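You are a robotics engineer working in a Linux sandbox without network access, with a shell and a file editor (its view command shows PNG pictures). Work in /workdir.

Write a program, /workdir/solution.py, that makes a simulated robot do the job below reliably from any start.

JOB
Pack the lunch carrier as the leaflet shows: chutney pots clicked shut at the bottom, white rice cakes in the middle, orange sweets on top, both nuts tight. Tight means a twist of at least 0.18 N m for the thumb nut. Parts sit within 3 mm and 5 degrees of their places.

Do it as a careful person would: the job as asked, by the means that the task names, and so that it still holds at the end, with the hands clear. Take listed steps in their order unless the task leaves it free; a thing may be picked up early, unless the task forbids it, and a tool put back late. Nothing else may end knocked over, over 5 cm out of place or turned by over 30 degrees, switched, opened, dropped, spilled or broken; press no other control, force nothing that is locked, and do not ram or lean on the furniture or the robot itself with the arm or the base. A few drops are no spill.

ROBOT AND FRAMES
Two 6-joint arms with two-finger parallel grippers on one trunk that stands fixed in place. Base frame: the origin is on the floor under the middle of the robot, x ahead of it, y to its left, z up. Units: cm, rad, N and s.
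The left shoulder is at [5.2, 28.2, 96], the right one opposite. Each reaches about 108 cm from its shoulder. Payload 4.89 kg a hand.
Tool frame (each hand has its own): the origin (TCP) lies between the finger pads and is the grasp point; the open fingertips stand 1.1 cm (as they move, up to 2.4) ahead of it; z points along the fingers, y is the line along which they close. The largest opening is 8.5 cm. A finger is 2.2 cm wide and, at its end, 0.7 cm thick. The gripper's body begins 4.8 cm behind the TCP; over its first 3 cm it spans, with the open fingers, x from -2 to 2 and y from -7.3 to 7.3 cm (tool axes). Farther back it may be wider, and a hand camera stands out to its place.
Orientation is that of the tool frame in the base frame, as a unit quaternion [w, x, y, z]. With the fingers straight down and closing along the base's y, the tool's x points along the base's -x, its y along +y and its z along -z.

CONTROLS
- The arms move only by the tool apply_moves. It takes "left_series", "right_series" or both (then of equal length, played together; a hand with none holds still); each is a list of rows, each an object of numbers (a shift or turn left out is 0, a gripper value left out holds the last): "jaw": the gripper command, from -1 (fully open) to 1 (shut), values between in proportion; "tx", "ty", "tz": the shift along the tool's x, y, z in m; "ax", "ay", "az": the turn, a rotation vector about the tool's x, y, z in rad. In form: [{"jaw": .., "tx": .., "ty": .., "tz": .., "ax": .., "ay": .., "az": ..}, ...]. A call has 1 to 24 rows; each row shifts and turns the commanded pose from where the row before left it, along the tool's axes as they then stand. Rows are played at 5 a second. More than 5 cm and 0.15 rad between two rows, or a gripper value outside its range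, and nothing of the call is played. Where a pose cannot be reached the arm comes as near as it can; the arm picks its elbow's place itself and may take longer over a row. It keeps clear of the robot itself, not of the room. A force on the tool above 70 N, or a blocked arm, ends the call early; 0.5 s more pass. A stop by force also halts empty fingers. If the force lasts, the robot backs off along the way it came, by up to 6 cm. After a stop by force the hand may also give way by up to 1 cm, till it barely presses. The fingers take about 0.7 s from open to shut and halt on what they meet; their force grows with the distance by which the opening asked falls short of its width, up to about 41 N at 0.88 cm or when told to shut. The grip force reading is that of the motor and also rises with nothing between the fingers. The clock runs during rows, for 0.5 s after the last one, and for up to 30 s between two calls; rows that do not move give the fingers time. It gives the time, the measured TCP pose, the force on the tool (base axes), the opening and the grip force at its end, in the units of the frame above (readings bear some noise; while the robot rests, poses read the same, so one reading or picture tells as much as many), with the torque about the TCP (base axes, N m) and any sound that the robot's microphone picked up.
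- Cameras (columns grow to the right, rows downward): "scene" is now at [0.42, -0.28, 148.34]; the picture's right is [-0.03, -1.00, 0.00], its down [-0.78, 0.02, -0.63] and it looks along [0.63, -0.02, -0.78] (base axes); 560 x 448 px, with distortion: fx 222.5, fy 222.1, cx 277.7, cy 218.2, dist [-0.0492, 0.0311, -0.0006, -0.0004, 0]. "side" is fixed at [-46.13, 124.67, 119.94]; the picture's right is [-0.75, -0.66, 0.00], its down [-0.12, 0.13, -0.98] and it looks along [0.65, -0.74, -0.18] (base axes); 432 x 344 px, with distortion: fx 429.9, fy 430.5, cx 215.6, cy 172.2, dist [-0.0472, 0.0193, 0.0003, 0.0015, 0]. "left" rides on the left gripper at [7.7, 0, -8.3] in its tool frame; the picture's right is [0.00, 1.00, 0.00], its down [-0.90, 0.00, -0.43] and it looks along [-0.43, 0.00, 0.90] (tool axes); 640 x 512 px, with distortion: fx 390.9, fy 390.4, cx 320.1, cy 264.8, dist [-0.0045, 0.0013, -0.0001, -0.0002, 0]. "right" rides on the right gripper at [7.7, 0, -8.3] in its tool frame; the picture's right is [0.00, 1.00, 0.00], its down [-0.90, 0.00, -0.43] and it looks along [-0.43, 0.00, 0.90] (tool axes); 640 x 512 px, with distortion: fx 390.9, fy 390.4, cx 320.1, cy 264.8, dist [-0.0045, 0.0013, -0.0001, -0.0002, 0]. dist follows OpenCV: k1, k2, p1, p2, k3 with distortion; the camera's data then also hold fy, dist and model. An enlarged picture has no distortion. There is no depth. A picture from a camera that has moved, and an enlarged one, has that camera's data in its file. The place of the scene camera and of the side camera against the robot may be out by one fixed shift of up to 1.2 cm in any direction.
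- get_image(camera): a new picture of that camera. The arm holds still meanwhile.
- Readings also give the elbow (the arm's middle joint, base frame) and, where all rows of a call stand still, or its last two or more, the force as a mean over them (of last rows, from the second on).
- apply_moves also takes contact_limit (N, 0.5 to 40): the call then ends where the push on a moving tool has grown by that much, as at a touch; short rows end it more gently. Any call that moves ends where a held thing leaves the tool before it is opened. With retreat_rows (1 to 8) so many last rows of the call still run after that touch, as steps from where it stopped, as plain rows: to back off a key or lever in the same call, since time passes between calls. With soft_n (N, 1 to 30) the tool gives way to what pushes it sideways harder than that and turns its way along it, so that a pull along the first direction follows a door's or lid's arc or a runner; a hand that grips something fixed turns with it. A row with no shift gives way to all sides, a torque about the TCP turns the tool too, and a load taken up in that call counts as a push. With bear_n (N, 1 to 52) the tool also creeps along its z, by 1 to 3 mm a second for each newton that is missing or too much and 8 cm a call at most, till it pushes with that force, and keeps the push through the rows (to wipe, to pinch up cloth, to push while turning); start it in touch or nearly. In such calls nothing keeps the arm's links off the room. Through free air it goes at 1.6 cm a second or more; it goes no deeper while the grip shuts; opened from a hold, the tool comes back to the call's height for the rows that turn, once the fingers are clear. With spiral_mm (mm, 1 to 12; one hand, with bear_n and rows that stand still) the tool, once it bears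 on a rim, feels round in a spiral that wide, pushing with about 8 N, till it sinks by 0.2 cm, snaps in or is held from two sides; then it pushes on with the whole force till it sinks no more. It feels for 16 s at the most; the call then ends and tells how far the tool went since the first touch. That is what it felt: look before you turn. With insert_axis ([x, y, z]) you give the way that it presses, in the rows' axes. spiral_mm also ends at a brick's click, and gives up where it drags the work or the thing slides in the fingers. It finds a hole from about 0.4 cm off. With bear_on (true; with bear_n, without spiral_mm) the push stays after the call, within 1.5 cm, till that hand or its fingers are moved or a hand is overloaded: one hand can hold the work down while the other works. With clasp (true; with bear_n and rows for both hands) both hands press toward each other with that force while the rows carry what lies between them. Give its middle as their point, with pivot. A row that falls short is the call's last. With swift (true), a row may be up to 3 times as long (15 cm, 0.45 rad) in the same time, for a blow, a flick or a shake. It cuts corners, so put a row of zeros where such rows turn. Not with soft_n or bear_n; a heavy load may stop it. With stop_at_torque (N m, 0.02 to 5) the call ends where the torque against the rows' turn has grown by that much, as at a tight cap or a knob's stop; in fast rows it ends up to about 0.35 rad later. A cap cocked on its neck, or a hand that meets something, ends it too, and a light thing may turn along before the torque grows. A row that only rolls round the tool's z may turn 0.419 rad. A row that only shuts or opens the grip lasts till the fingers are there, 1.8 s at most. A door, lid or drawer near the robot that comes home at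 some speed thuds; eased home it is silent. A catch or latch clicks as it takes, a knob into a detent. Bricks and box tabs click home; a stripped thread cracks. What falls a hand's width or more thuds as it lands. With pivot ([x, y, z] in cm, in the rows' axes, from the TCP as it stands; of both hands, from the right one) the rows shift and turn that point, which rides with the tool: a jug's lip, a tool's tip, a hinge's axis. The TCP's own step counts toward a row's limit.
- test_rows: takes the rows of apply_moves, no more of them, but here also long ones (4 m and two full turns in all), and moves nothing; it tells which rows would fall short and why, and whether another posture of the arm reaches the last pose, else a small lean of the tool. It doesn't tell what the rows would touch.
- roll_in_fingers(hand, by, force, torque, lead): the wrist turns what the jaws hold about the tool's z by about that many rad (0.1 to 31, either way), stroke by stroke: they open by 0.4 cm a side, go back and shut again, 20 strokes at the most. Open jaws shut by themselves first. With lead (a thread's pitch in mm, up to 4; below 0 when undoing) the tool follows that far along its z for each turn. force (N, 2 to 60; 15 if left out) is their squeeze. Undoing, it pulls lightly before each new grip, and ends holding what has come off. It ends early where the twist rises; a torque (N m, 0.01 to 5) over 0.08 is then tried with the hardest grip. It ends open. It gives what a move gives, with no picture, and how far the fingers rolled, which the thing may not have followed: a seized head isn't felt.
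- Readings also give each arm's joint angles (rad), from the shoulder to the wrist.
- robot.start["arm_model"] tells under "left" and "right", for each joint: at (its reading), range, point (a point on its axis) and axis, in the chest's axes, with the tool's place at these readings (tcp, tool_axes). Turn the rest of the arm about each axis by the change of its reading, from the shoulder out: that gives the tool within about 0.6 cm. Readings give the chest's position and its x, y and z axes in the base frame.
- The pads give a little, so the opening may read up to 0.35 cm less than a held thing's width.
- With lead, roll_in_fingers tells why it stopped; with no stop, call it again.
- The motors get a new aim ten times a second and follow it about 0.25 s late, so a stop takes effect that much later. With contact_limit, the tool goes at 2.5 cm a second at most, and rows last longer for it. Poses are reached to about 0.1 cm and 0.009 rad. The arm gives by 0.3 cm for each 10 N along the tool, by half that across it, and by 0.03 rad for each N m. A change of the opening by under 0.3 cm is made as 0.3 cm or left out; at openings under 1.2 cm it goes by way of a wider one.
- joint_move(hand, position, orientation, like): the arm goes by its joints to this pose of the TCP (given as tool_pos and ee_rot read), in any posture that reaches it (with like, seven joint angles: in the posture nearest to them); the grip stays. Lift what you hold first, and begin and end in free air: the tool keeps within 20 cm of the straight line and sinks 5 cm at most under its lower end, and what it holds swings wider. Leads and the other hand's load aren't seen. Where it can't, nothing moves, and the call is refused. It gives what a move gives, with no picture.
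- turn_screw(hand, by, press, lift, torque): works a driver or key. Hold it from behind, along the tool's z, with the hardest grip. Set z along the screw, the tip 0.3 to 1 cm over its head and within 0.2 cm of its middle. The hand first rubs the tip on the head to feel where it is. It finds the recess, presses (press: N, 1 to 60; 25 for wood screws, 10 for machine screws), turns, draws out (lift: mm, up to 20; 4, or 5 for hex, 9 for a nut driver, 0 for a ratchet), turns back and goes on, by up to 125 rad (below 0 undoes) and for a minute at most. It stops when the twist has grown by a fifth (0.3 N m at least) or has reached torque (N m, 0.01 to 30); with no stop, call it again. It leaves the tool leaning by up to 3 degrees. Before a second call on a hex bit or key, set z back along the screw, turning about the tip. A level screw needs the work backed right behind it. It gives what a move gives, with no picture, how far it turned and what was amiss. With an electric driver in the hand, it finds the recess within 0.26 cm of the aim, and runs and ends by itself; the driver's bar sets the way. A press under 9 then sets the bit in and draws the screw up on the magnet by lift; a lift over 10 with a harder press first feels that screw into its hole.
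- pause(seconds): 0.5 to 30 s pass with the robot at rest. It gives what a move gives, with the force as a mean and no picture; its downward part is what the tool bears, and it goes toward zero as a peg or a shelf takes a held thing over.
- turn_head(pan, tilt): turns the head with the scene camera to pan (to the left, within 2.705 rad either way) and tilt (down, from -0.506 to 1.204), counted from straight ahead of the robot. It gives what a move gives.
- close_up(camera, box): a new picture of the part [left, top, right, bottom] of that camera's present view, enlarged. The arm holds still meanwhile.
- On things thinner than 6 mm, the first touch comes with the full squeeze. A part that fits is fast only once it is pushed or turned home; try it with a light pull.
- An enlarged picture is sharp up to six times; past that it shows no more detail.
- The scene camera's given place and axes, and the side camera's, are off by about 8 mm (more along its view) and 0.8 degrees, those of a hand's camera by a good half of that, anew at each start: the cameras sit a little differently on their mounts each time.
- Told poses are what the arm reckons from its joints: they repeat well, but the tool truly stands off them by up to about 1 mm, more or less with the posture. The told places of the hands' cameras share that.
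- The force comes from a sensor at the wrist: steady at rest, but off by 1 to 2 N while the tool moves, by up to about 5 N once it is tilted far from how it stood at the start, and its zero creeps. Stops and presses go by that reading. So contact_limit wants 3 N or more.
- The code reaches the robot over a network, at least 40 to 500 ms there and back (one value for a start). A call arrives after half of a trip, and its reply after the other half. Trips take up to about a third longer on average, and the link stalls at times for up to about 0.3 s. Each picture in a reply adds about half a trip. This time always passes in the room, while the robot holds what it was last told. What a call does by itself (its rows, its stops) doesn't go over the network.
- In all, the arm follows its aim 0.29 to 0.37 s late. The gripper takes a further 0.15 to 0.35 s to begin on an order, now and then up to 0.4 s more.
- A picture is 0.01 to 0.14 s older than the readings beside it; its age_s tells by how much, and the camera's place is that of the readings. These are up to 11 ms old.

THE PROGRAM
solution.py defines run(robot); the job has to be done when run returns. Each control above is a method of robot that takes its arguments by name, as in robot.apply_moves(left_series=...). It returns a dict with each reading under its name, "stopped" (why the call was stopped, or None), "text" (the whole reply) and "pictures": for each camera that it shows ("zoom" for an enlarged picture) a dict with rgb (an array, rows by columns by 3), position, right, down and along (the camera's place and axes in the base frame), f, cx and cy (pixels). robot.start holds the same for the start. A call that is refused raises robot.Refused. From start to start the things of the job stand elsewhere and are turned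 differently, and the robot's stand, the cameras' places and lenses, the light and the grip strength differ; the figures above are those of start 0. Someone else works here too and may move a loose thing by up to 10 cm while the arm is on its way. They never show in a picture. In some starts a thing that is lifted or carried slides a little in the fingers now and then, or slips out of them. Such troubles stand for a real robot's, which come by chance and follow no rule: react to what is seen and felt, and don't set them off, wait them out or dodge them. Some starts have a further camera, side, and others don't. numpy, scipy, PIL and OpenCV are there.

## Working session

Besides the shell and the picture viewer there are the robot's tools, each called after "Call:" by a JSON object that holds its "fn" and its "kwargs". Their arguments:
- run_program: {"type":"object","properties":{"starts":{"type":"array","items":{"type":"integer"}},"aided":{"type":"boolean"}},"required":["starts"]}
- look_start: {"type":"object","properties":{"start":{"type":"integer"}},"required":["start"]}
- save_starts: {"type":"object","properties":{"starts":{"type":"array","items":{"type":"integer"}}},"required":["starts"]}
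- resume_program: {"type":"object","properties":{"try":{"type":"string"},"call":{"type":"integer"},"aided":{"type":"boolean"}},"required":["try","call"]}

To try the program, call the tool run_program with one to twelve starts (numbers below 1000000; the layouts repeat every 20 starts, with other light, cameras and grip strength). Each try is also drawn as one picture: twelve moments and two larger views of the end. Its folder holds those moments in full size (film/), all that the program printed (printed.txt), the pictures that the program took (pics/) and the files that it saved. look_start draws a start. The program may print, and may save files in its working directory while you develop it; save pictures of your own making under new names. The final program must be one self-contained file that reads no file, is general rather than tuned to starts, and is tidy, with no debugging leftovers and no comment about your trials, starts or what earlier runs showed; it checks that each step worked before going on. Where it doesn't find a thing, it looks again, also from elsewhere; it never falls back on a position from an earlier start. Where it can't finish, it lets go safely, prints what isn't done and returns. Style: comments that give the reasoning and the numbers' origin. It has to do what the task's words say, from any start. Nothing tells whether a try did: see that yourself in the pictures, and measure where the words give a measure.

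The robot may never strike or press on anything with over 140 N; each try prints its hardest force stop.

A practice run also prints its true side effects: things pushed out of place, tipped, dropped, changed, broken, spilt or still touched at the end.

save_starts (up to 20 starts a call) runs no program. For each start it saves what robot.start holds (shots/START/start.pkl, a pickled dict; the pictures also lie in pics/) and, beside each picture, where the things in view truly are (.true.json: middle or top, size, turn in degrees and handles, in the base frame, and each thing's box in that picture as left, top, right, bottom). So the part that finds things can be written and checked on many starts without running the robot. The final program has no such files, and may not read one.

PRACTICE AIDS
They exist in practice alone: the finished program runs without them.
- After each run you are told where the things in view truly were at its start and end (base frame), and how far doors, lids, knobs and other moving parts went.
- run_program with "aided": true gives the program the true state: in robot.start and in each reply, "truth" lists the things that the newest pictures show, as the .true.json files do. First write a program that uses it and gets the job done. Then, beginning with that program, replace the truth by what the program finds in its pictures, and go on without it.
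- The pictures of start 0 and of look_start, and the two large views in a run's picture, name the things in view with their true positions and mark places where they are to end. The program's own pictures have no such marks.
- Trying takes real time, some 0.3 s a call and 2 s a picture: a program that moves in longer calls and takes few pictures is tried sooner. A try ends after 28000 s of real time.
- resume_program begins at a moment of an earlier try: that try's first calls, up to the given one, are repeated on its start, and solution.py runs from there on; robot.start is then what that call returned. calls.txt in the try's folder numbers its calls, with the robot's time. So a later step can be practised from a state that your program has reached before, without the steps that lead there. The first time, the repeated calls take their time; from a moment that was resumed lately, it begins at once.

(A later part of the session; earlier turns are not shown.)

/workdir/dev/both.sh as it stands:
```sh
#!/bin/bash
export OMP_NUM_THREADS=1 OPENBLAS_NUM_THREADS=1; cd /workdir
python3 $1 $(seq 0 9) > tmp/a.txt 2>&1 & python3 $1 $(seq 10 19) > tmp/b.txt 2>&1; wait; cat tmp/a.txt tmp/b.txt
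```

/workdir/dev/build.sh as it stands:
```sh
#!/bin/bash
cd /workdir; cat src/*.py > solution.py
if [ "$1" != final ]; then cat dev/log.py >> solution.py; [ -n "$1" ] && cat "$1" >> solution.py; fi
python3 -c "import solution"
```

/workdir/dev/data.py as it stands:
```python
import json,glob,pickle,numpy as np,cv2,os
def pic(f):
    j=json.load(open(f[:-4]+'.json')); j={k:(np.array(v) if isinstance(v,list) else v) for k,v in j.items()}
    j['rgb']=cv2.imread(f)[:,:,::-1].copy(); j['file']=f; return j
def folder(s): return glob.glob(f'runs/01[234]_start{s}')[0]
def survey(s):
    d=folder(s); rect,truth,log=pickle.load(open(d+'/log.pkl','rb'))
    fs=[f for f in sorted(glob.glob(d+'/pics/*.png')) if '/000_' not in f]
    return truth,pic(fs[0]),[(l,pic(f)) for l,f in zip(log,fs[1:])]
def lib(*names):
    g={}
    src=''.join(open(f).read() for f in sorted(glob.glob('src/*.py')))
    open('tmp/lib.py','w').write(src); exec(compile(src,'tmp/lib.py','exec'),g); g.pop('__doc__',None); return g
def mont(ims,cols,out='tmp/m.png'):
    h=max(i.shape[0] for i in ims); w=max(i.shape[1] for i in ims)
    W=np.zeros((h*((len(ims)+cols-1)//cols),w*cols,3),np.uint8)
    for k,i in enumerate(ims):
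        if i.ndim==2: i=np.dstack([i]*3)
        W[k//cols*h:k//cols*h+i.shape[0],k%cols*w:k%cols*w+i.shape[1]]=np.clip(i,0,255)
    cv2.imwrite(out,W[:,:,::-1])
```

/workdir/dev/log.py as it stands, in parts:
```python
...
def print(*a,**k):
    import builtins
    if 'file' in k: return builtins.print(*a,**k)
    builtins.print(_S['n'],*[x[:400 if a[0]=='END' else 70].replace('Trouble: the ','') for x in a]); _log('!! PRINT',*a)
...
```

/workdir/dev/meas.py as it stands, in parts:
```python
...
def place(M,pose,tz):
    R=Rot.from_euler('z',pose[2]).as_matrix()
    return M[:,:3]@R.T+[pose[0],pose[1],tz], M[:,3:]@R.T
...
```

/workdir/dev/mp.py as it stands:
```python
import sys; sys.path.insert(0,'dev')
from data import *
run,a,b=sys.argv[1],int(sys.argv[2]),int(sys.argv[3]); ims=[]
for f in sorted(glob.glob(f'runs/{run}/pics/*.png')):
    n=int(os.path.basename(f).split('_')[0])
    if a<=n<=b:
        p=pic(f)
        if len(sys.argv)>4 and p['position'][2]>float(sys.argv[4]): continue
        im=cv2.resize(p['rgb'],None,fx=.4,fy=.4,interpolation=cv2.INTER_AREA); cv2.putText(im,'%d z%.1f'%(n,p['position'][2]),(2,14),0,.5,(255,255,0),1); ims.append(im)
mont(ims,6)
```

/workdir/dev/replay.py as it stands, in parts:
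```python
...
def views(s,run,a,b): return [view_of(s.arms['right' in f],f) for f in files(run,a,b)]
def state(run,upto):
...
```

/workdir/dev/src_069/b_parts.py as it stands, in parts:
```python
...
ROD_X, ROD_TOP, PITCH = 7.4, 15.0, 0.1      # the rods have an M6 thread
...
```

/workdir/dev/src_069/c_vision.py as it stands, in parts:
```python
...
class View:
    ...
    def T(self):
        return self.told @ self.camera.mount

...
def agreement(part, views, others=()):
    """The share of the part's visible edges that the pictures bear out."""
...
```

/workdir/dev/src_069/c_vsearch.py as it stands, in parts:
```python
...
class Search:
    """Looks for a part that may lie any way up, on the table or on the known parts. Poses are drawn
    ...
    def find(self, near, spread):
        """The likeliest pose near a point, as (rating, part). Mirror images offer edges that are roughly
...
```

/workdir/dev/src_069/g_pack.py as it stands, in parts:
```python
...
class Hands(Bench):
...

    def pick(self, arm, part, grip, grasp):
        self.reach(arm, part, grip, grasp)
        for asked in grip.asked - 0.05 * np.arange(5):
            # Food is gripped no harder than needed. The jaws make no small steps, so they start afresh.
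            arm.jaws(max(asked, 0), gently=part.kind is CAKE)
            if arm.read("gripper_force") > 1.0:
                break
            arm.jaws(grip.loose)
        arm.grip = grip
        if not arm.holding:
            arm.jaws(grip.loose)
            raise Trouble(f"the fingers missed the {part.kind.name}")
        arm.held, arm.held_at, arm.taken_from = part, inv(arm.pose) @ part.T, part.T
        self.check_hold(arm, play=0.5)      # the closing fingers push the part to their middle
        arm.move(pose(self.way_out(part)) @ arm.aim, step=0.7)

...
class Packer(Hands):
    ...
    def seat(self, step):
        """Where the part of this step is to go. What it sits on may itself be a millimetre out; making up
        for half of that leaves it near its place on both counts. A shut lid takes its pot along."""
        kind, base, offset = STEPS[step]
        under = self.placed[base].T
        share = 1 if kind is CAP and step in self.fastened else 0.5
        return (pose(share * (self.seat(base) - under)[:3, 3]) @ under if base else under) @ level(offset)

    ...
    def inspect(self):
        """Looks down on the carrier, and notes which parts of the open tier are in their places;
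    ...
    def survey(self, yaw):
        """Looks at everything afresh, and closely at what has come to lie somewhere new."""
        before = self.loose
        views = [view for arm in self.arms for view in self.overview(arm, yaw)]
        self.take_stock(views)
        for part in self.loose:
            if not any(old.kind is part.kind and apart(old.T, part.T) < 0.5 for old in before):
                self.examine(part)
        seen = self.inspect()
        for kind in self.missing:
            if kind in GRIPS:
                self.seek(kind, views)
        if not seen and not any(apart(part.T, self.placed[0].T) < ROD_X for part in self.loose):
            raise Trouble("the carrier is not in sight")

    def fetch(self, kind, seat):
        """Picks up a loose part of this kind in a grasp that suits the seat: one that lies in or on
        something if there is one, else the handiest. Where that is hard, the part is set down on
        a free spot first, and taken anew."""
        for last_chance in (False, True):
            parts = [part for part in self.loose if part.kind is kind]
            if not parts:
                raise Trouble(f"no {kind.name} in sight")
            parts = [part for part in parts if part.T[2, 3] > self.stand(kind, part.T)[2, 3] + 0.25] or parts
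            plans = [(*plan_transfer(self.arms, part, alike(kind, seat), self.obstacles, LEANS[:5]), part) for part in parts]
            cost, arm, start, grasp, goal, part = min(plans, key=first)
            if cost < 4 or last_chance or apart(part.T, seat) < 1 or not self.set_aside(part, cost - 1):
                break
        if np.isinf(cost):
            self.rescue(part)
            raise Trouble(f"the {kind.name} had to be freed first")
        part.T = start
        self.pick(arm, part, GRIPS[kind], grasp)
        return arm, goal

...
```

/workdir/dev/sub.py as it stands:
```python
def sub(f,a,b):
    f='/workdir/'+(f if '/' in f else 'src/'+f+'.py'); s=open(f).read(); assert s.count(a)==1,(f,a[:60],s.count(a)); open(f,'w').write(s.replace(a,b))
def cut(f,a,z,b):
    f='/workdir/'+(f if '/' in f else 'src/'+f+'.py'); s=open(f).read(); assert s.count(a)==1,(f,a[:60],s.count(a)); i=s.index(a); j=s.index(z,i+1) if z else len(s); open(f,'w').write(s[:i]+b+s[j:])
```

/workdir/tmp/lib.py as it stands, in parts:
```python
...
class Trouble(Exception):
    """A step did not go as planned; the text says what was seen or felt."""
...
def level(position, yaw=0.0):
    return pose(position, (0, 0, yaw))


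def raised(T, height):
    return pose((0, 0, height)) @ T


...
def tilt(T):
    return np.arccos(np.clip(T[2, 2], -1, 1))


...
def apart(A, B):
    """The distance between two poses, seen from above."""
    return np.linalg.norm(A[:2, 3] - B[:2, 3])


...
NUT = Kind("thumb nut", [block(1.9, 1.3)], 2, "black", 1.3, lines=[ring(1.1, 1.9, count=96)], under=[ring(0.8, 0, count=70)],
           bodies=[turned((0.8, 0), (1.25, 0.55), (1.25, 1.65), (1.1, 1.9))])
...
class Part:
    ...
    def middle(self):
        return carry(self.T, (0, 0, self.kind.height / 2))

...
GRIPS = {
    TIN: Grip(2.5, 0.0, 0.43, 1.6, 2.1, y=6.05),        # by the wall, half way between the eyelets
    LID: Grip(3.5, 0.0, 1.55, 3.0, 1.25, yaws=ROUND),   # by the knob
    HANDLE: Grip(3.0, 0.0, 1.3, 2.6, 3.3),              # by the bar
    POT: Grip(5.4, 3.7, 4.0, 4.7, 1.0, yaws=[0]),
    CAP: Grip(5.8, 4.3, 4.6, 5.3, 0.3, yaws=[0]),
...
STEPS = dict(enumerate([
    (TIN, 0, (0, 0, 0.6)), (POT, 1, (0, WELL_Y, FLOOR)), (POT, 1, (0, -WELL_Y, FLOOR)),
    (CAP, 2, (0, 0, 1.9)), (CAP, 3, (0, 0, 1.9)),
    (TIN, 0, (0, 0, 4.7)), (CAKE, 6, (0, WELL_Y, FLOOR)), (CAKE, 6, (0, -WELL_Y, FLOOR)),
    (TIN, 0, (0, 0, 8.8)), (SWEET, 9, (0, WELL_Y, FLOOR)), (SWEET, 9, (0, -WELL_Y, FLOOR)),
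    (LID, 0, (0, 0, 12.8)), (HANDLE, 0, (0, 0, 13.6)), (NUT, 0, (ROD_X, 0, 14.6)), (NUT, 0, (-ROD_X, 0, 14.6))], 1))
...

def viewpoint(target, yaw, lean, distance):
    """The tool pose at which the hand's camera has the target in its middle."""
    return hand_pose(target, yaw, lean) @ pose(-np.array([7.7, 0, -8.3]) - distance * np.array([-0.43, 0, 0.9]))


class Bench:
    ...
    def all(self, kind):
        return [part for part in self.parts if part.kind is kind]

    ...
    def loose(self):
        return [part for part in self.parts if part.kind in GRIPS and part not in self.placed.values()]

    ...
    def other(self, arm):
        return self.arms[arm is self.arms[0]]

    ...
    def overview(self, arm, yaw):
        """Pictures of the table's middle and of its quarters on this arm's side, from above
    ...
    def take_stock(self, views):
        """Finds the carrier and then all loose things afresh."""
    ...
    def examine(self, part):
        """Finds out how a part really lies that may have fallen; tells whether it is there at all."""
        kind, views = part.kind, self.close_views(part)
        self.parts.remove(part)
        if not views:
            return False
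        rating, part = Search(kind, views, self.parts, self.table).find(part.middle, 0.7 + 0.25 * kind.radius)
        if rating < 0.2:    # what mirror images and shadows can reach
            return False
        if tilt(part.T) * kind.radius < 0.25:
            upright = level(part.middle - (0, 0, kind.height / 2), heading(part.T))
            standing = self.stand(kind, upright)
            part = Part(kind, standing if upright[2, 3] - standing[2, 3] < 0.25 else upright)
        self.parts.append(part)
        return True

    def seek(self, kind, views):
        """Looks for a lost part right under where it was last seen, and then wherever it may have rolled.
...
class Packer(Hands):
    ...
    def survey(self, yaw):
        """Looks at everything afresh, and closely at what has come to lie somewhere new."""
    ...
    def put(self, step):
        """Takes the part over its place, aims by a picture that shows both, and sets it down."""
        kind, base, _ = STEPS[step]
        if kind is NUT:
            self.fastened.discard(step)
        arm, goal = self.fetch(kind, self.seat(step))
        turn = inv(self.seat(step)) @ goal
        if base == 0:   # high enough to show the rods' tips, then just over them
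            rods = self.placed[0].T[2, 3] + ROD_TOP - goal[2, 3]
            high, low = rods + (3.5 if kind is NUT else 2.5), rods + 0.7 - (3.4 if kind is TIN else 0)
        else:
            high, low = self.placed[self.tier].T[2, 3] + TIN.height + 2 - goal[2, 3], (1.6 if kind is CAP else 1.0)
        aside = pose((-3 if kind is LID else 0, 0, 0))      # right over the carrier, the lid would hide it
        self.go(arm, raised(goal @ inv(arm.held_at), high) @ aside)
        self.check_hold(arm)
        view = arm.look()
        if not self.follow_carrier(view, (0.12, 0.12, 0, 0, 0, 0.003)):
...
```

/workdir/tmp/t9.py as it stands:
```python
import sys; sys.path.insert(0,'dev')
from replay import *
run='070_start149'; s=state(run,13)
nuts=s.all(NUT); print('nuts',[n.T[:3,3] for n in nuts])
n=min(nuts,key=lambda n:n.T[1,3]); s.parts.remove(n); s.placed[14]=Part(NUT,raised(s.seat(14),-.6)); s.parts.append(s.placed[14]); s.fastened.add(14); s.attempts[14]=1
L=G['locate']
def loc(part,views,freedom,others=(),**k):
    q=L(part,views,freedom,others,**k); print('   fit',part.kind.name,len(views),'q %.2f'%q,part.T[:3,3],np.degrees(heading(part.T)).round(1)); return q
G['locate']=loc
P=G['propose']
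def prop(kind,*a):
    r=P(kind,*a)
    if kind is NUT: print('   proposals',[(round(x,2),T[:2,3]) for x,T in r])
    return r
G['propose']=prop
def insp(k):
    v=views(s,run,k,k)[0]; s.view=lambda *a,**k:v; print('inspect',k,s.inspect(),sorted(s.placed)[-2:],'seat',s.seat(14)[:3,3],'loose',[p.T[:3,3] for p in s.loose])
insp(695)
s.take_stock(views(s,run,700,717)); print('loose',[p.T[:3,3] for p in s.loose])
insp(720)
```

```bash
cd /workdir && cat >> tmp/t9.py <<'E'
V=views(s,run,700,717); s.last_seen=s.placed[14].middle
r,p=Search(NUT,V,s.parts,s.table).find(s.last_seen,3); print('seek',r,p.middle,np.degrees(tilt(p.T)))
r,p=Search(NUT,views(s,run,722,728),s.parts,s.table).find(p.middle,1); print('exam',r,p.middle,np.degrees(tilt(p.T)),'nut14',s.placed[14].middle)
for k in (731,735,738,741): print(k,views(s,run,k,k)[0].T[:3,3])
for v in V: print('%.2f'%agreement(Part(NUT,level((70.26,24.69,74.01))),[v],s.parts),end=' ')
E
OMP_NUM_THREADS=1 python3 tmp/t9.py 2>&1 | cut -c1-200 | tail -7; echo; cat src/c_vsearch.py; grep -n "def agreement" -A22 src/c_vision.py
```

```text
seek 0.14222059681547974 [ 75.37 -10.89  88.99] 1.8282991721622812
exam 0.06146397907791293 [ 75.05 -10.73  88.99] 87.9917456978573 nut14 [ 75.2  -10.77  88.96]
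731 [ 71.19  -4.7  103.32]
735 [71.3  -4.83 98.8 ]
738 [ 61.79   6.82 104.81]
741 [ 71.37  -5.11 103.85]
0.00 0.54 0.47 0.86 0.00 0.00 0.24 0.17 



# ---------------------------------------------------------------- finding a fallen part

def lowest_point(kind, ups):
    """How far up a part's lowest point is from its origin, for upward directions in its frame."""
    look = kind.fallen
    return (ups @ np.vstack(look.lines + look.under + look.bodies)[::3].T).min(-1)


def unexplained_edges(view, known):
    """For eight directions, each pixel's distance from the nearest edge of that direction that
    belongs to none of the known parts."""
    across, down = (cv2.Sobel(view.detail, cv2.CV_32F, *order) for order in ((1, 0), (0, 1)))
    edges = cv2.Canny(np.int16(across), np.int16(down), 14, 28, L2gradient=True)
    for part in known:
        _, pixels, normals = outline(part, view, known)
        stretch = np.clip(np.linalg.norm(pixels - np.roll(pixels, 1, 0), axis=1, keepdims=True), 1, 12) / 2
        for pixel, along in zip(pixels, stretch * normals[:, ::-1] * (1, -1)):
            cv2.line(edges, *np.int32(np.rint([pixel - along, pixel + along])).tolist(), 0, 2)
    direction = np.angle(((across + 1j * down) ** 2).sum(2)) / 2 + np.pi / 2
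    return np.array([cv2.distanceTransform(
        np.uint8((edges == 0) | (np.abs(wrap(direction - k * np.pi / 8, np.pi)) > 0.33)), cv2.DIST_L2, 3) for k in range(8)])


class Search:
    """Looks for a part that may lie any way up, on the table or on the known parts. Poses are drawn
    at random, and the best are varied by less and less."""

    def __init__(self, kind, views, known, table):
        self.kind, self.views, self.known, self.table = kind, views, known, table
        self.edges = [unexplained_edges(view, known) for view in views]
        self.colours = [view.likeness(kind.colour) for view in views]
        self.middle = np.array([0, 0, kind.height / 2])
        # The outline from each of many sides, as 64 points that each stand for an equal length.
        k = np.arange(300) + 0.5
        spiral = np.sqrt(k * (300 - k)) * np.exp(2.4j * k)      # the golden angle spreads them evenly
        self.sides = np.column_stack([spiral.real, spiral.imag, k - 150]) / 150
        outlines = []
        for side in self.sides:
            points, pieces = edges_towards(Part(kind, None, kind.fallen), self.middle + 32 * side)
            way = np.cumsum(np.linalg.norm(np.cross(pieces, side), axis=1))
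            chosen = np.searchsorted(way, way[-1] * (0.618 * np.arange(64) % 1))
            outlines.append((points[chosen] - self.middle, unit(pieces[chosen]), way[-1] / (2 * np.pi * kind.radius)))
        self.points, self.tangents, self.lengths = map(np.array, zip(*outlines))
        self.bulk = RANDOM.choice(kind.bulk, 12) - self.middle

    def score(self, turns, middles, slack, count, hiding=False):
        """The length of outline that lies within slack of an edge, less a charge for all of it,
        plus the share of the bulk that has the right colour; a mean over the pictures that cover the place."""
        total, covering, back = 0, 0, turns.transpose(0, 2, 1)
        for view, edges, colour in zip(self.views, self.edges, self.colours):
            to_eye = view.T[:3, 3] - middles
            side = (np.einsum("mij,mj->mi", back, to_eye) @ self.sides.T).argmax(1)
            points = self.points[side, :count] @ back + middles[:, None]
            pixels = view.project(points)
            ahead = view.project(points + 0.1 * self.tangents[side, :count] @ back) - pixels
            direction = np.rint(np.arctan2(ahead[..., 1], ahead[..., 0]) * 8 / np.pi).astype(int) % 8
            at = view.index(pixels)
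            off = edges[(direction, *at)] * np.linalg.norm(to_eye, axis=1, keepdims=True) / view.focal[0]
            shown = unhidden(points.reshape(-1, 3), view, self.known).reshape(off.shape) if hiding else view.free[at]
            total += self.lengths[side] * (shown * (1 / (1 + (off / slack) ** 4) - 0.35)).mean(1)
            total += 0.3 * (colour * view.free)[view.index(view.project(0.8 * self.bulk @ back + middles[:, None]))].mean(1)
            covering += view.free[at].mean(1)
        return total / np.maximum(covering, 2) - in_leaflet(self.kind, middles, self.known)

    def supported(self, turns, middles):
        """The middles, moved to a height between lying on the table and lying on what is near."""
        top = np.zeros(len(middles))
        for other in self.known:
            for piece in other.kind.blocks if other.kind is not LEAFLET else ():
                near = depth_outside([piece], carry(inv(other.T), middles)[:, :2]) < self.kind.radius
                top[near] = np.maximum(top[near], other.T[2, 3] + piece[6] - self.table.T[2, 3])
        ground = self.table.T[2, 3] + turns[:, 2] @ self.middle - lowest_point(self.kind, turns[:, 2])
        return np.column_stack([middles[:, :2], np.clip(middles[:, 2], ground, ground + top)]), ground, top

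    def draw(self, near, spread, count, tipped):
        """Random poses. If not tipped they are upright, on the side or upside down."""
        tilts = RANDOM.random(count) if tipped else RANDOM.choice((0, 0.5, 1), count)
        sides = RANDOM.uniform(0, 2 * np.pi, count) * (RANDOM.random(count) < 0.5)
        turns = Rotation.from_euler("ZXZ", np.column_stack(
            [RANDOM.uniform(0, 2 * np.pi, count), np.pi * tilts, sides])).as_matrix()
        middles = near + RANDOM.normal(0, spread, (count, 3)) * RANDOM.choice((0.3, 0.6, 1, 2), (count, 1))
        middles, ground, top = self.supported(turns, middles)
        middles[:, 2] = ground + top * np.maximum(RANDOM.uniform(-0.3, 1, count), 0) ** 1.5
        on_table = self.table.beside(middles) < 1.5
        return turns[on_table], middles[on_table]

    def best(self, turns, middles, scores, count):
        """The best poses, but only one of any that are much alike."""
        order = np.argsort(-scores)[:40 * count]
        cells = np.rint(np.hstack([middles[order] / 1.2, 2 * turns[order, :, 2]]))
        order = order[np.sort(np.unique(cells, axis=0, return_index=True)[1])[:count]]
        return turns[order], middles[order], scores[order]

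    def candidates(self, near, spread, tipped):
        slack, batches, size = 0.3 + 0.05 * self.kind.radius, [], 4 if tipped else 2
        for _ in range(int(3 + 2 * spread)):
            turns, middles = self.draw(near, spread, 1800 * size, tipped)
            batches.append(self.best(turns, middles, self.score(turns, middles, slack, 24), 75 * size))
        turns, middles, _ = self.best(*map(np.concatenate, zip(*batches)), 150 * size)
        for slack, count in zip(np.geomspace(slack, 0.14, 7), (100, 60, 40, 25, 15, 8, 4)):
            copies = 2500 * size // len(turns)
            turns, middles = np.repeat(turns, copies, 0), np.repeat(middles, copies, 0)
            change = RANDOM.normal(0, slack, (len(turns), 6)) * RANDOM.uniform(0.2, 1.5, (len(turns), 1))
            change[1::4, 5] *= 8        # the eyelets count for little, so their direction is found late
            if not tipped:              # then it turns only about the vertical or about its own axis
                change[:, 3:] = change[:, 5:] * np.where(change[:, 4:5] > 0, turns[:, 2], (0, 0, 1))
            change[::copies] = 0
            turns = turns @ Rotation.from_rotvec(1.5 * change[:, 3:] / self.kind.radius).as_matrix()
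            middles = self.supported(turns, middles + change[:, :3])[0]
            turns, middles, _ = self.best(turns, middles, self.score(turns, middles, slack, 64), count * size)
        return [pose(middle, Rotation.from_matrix(turn).as_rotvec()) @ pose(-self.middle) for turn, middle in zip(turns, middles)]

    def find(self, near, spread):
        """The likeliest pose near a point, as (rating, part). Mirror images offer edges that are roughly
        right, so the rating also asks that the pictures bear the edges out to the pixel."""
        found = []
        for T in self.candidates(near, spread, False) + self.candidates(near, spread, True):
            part = Part(self.kind, T, self.kind.fallen)
            adjust([part], self.views, (0.2, 0.2, 0.2, 0.05, 0.05, 0.05 * (self.kind.period > 0)), (3, 2, 1.5), self.known)
            score = self.score(part.T[None, :3, :3], part.middle[None], 0.14, 64, hiding=True)[0]
            found.append((score * agreement(part, self.views, self.known) ** 2, part))
        return max(found, key=first)
255:def agreement(part, views, others=()):
256-    """The share of the part's visible edges that the pictures bear out."""
257-    hits = []
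258-    for view in views:
259-        points, pixels, normals = outline(part, view, others)
260-        if len(points):
261-            hits.extend(nearest_edges(view, pixels, normals, 1.5)[1])
262-    return np.sum(hits) / max(len(hits), 20)
263-
264-
265-def colour_share(part, view):
266-    """How much of the middle of the part has its kind's colour."""
267-    grid = carry(part.T, plan_grid((0, 0), 0.5 * part.kind.radius, part.kind.patch_z, 0.2))
268-    return view.sample(view.likeness(part.kind.colour), view.project(grid)).mean()
269-
270-
271-TRIALS = np.vstack([np.zeros(6), RANDOM.uniform(-2, 2, (3000, 6))])
272-
273-
274-def locate(part, views, freedom, others=()):
275-    """Fits the part's pose within about twice freedom of the present one; gives the agreement.
276-    Least squares alone may settle on a neighbouring edge, so trial poses are scored first."""
277-    freedom, expected = np.array(freedom, float), part.T
```

```bash
cd /workdir && cat > tmp/e.py <<'E'
import sys; sys.path.insert(0,'dev')
from sub import *
sub('f_job','''def viewpoint(target,''','''def among(part, parts, within=0.5):
    """Whether one of the parts is of the same kind as this one, and in the same place."""
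    return any(other.kind is part.kind and np.linalg.norm(other.middle - part.middle) < within for other in parts)


def viewpoint(target,''')
sub('f_job','''        if rating < 0.2:    # what mirror images and shadows can reach
            return False
''','''        # Mirror images and shadows rate up to 0.2, and what overlaps a known part is that part again.
        if rating < 0.2 or among(part, self.parts, 0.8 * kind.height):
            return False
''')
cut('g_pack','''        before = self.loose
''','''        if not seen and not any(apart(part.T, self.placed[0].T) < ROD_X''','''        stood = [part for part in self.loose if tilt(part.T) < 0.02]
        views = [view for arm in self.arms for view in self.overview(arm, yaw)]
        self.take_stock(views)
        for part in self.loose:
            if not among(part, stood):
                self.examine(part)
        seen = self.inspect()
        for part in stood:      # from afar, a nut in the leaflet's shadow is easily missed
            if seen and part.kind in self.missing and not among(part, self.parts):
                self.parts.append(part)
                self.examine(part)
        for kind in self.missing:       # with the carrier unseen, the hands go low only for what may be hiding it
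            if kind in GRIPS and (seen or kind.period):
                self.seek(kind, views)
''')
sub('g_pack','''    def fetch(self, kind, seat):''','''    def pick(self, arm, part, grip, grasp):
        """Picks up anything but a nut that is run down, which would take the carrier along."""
        if among(part, [Part(NUT, self.seat(step)) for step in self.fastened if STEPS[step][0] is NUT], 1.5):
            raise Trouble("that thumb nut is screwed on")
        super().pick(arm, part, grip, grasp)

    def fetch(self, kind, seat):''')
E
cat dev/sub.py; python3 tmp/e.py && grep -n "def survey" -A32 src/g_pack.py; grep -n "^[A-Z]* = Kind" src/b_parts.py | cut -c1-170; python3 - <<'E'
import sys; sys.path.insert(0,'dev')
from data import *
G=lib(); print([(k.name,round(k.height,2),round(k.radius,2),round(k.period,2)) for k in G['KINDS']])
E
```

```text
def sub(f,a,b):
    f='/workdir/'+(f if '/' in f else 'src/'+f+'.py'); s=open(f).read(); assert s.count(a)==1,(f,a[:60],s.count(a)); open(f,'w').write(s.replace(a,b))
def cut(f,a,z,b):
    f='/workdir/'+(f if '/' in f else 'src/'+f+'.py'); s=open(f).read(); assert s.count(a)==1,(f,a[:60],s.count(a)); i=s.index(a); j=s.index(z,i+1) if z else len(s); open(f,'w').write(s[:i]+b+s[j:])
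236:    def survey(self, yaw):
237-        """Looks at everything afresh, and closely at what has come to lie somewhere new."""
238-        stood = [part for part in self.loose if tilt(part.T) < 0.02]
239-        views = [view for arm in self.arms for view in self.overview(arm, yaw)]
240-        self.take_stock(views)
241-        for part in self.loose:
242-            if not among(part, stood):
243-                self.examine(part)
244-        seen = self.inspect()
245-        for part in stood:      # from afar, a nut in the leaflet's shadow is easily missed
246-            if seen and part.kind in self.missing and not among(part, self.parts):
247-                self.parts.append(part)
248-                self.examine(part)
249-        for kind in self.missing:       # with the carrier unseen, the hands go low only for what may be hiding it
250-            if kind in GRIPS and (seen or kind.period):
251-                self.seek(kind, views)
252-        if not seen and not any(apart(part.T, self.placed[0].T) < ROD_X for part in self.loose):
253-            raise Trouble("the carrier is not in sight")
254-
255-    def pick(self, arm, part, grip, grasp):
256-        """Picks up anything but a nut that is run down, which would take the carrier along."""
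257-        if among(part, [Part(NUT, self.seat(step)) for step in self.fastened if STEPS[step][0] is NUT], 1.5):
258-            raise Trouble("that thumb nut is screwed on")
259-        super().pick(arm, part, grip, grasp)
260-
261-    def fetch(self, kind, seat):
262-        """Picks up a loose part of this kind in a grasp that suits the seat: one that lies in or on
263-        something if there is one, else the handiest. Where that is hard, the part is set down on
264-        a free spot first, and taken anew."""
265-        for last_chance in (False, True):
266-            parts = [part for part in self.loose if part.kind is kind]
267-            if not parts:
268-                raise Trouble(f"no {kind.name} in sight")
85:FRAME = Kind(
93:TIN = Kind(
100:LID = Kind(
107:HANDLE = Kind(
116:POT = Kind("chutney pot", [block(2.7, 2.0)], 2, "chutney", 2.5, lines=[ring(2.0, 2.7, count=24), ring(1.85, 2.7, count=72)],
118:CAP = Kind("pot lid", [block(1.2, 2.3)], 2, "red", 0.7, lines=[ring(2.3, 1.1)],
123:CAKE = Kind("rice cake", [block(2.4, 2.38)], 2, "white", 1.5, lines=[ring(2.0, 2.02, count=110)],
127:SWEET = Kind("sweet", [block(3.3, 2.08)], 2, "orange", 1.7, bodies=[turned(*BALL), turned((1.68, 0), (2.05, 1.3), *BALL)])
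128:NUT = Kind("thumb nut", [block(1.9, 1.3)], 2, "black", 1.3, lines=[ring(1.1, 1.9, count=96)], under=[ring(0.8, 0, count=70)],
130:TRAY = Kind(
134:LEAFLET = Kind(
[('leaflet', 29, np.float64(28.32), 6.28), ('tray', 1.2, np.float64(14.81), 3.14), ('tin', 4.4, np.float64(8.4), 3.14), ('frame', 15.0, np.float64(8.41), 3.14), ('carrier lid', 2.4, np.float64(8.4), 3.14), ('handle', 5.3, np.float64(8.45), 3.14), ('pot lid', 1.2, np.float64(2.3), 0.0), ('sweet', 3.3, np.float64(2.08), 0.0), ('rice cake', 2.4, np.float64(2.38), 0.0), ('chutney pot', 2.7, np.float64(2.0), 0.0), ('thumb nut', 1.9, np.float64(1.3), 0.0)]
```

```bash
cd /workdir && ls runs/070_start140/pics/*.png | xargs -n1 basename | sort -n | sed 's/.png//;s/_left/L/;s/_right/R/;s/_scene/S/' | tr '\n' ' '
```

```text
000L 000R 000S 000_side 002S 007L 010L 012L 015L 018L 020L 023L 025L 028L 032R 034R 037R 039R 042R 044R 047R 049R 052R 056R 064R 068R 069R 075R 085R 089R 095R 100R 101R 107R 119R 122R 128R 131R 132R 136R 147R 150R 157R 160R 161R 166R 174R 186R 189R 196R 199R 200R 204R 213R 216R 223R 227R 228R 233R 244R 255R 261L 266L 269L 280L 286L 290L 291L 296L 307L 312R 318R 323R 324R 329R 340R 343R 348R 351R 352R 355R 366R 371L 378L 381L 382L 387L 393L 404L 407L 409L 411L 415R 417R 419R 421R 423R 429L 435L 438L 439L 443L 454L 459R 463R 466R 467R 472R 482R 485R 490R 493R 494R 497R 508R 511R 517R 520R 521R 524R 534R 539L 545L 548L 549L 554L 565L 570R 574R 577R 578R 584R 594R 607R 711L 715L 721L 724L 725L 729L 738L 751L 853R 865L 899R 
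```

```bash
cd /workdir && cat > tmp/e.py <<'E'
import sys; sys.path.insert(0,'dev')
from sub import *
sub('g_pack','''        if kind is NUT:
            self.fastened.discard(step)
        arm, goal = self.fetch(kind, self.seat(step))
''','''        arm, goal = self.fetch(kind, self.seat(step))
        if kind is NUT:
            self.fastened.discard(step)
''')
sub('g_pack','''and closely at what has come to lie somewhere new."""''','''and closely at what has come to lie somewhere new or seems gone."""''')
E
python3 tmp/e.py; python3 dev/mp.py 070_start140 371 454
cat > tmp/t10.py <<'E'
import sys; sys.path.insert(0,'dev')
from replay import *
run='070_start149'; s=state(run,13)
n=min(s.all(NUT),key=lambda n:n.T[1,3]); s.parts.remove(n); s.placed[14]=Part(NUT,raised(s.seat(14),-.6)); s.parts.append(s.placed[14]); s.fastened.add(14); s.last_seen=s.placed[14].middle
s.overview=lambda arm,yaw: views(s,run,*((700,707) if arm.side=='left' else (711,717)))
s.view=lambda *a,**k: views(s,run,720,720)[0]
s.close_views=lambda p: print(' close views of',p.middle) or views(s,run,*((771,777) if p.middle[2]<80 else (722,728)))
F=Search.find
def find(x,*a):
    r=F(x,*a); print(' find %.2f'%r[0],r[1].middle,round(np.degrees(tilt(r[1].T)))); return r
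Search.find=find
s.survey(0); print('loose',[(p.T[:3,3],tilt(p.T)) for p in s.loose],sorted(s.placed)[-1])
# the known nut a little out, so that its edges stay unexplained
s.parts.remove(s.loose[0]); s.placed[14].T=raised(s.placed[14].T,.6); s.seek(NUT,views(s,run,700,717)); print('loose',[p.T[:3,3] for p in s.loose])
try: s.pick(s.arms[1],Part(NUT,raised(s.seat(14),-.6)),GRIPS[NUT],np.eye(4))
except Trouble as e: print(e)
E
OMP_NUM_THREADS=1 python3 tmp/t10.py 2>&1 | cut -c1-200
```

```text
 close views of [70.26 24.69 74.96]
 find 0.69 [70.23 24.73 75.  ] 1
loose [(array([70.23, 24.73, 74.01]), np.float64(0.0))] 14
 find 0.22 [ 75.36 -10.79  88.83] 1
 close views of [ 75.36 -10.79  88.83]
 find 0.25 [ 75.3  -10.77  88.72] 1
 find 0.29 [35.19 -5.07 75.13] 97
 close views of [35.19 -5.07 75.13]
 find 0.00 [36.27 -4.81 74.96] 0
loose []
that thumb nut is screwed on
```

View /workdir/tmp/m.png

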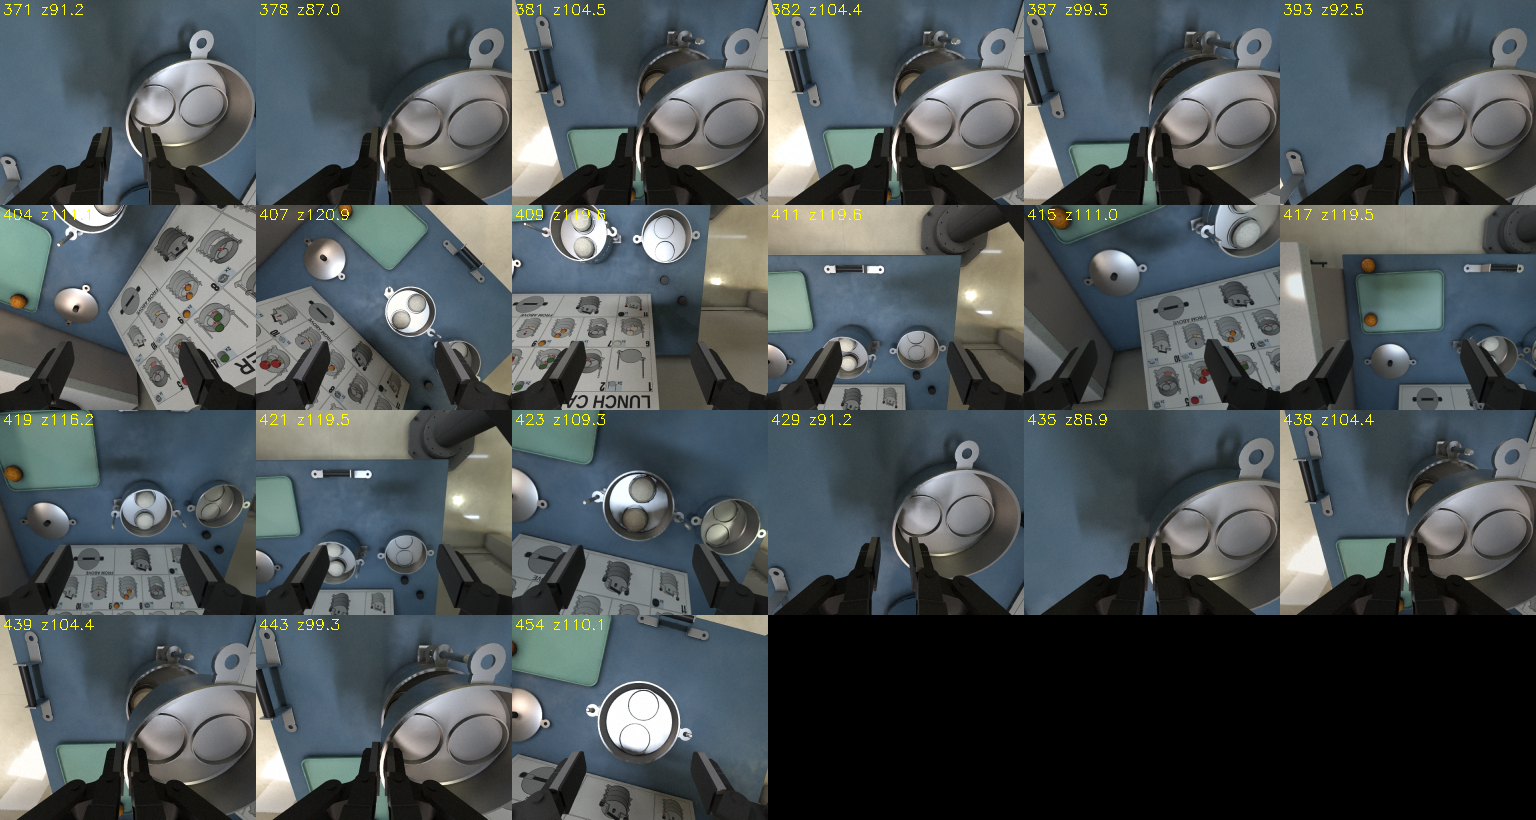

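```bash
cd /workdir && dev/build.sh && OMP_NUM_THREADS=1 dev/both.sh dev/fake.py 2>&1 | grep -c "55d" ; dev/build.sh final && awk 'length>130' solution.py | wc -l && python3 -c "import solution" && grep -c "_resume\|_log" solution.py; cp solution.py dev/final_071.py; cp -r src dev/src_071
```

```text
20
0
0
```

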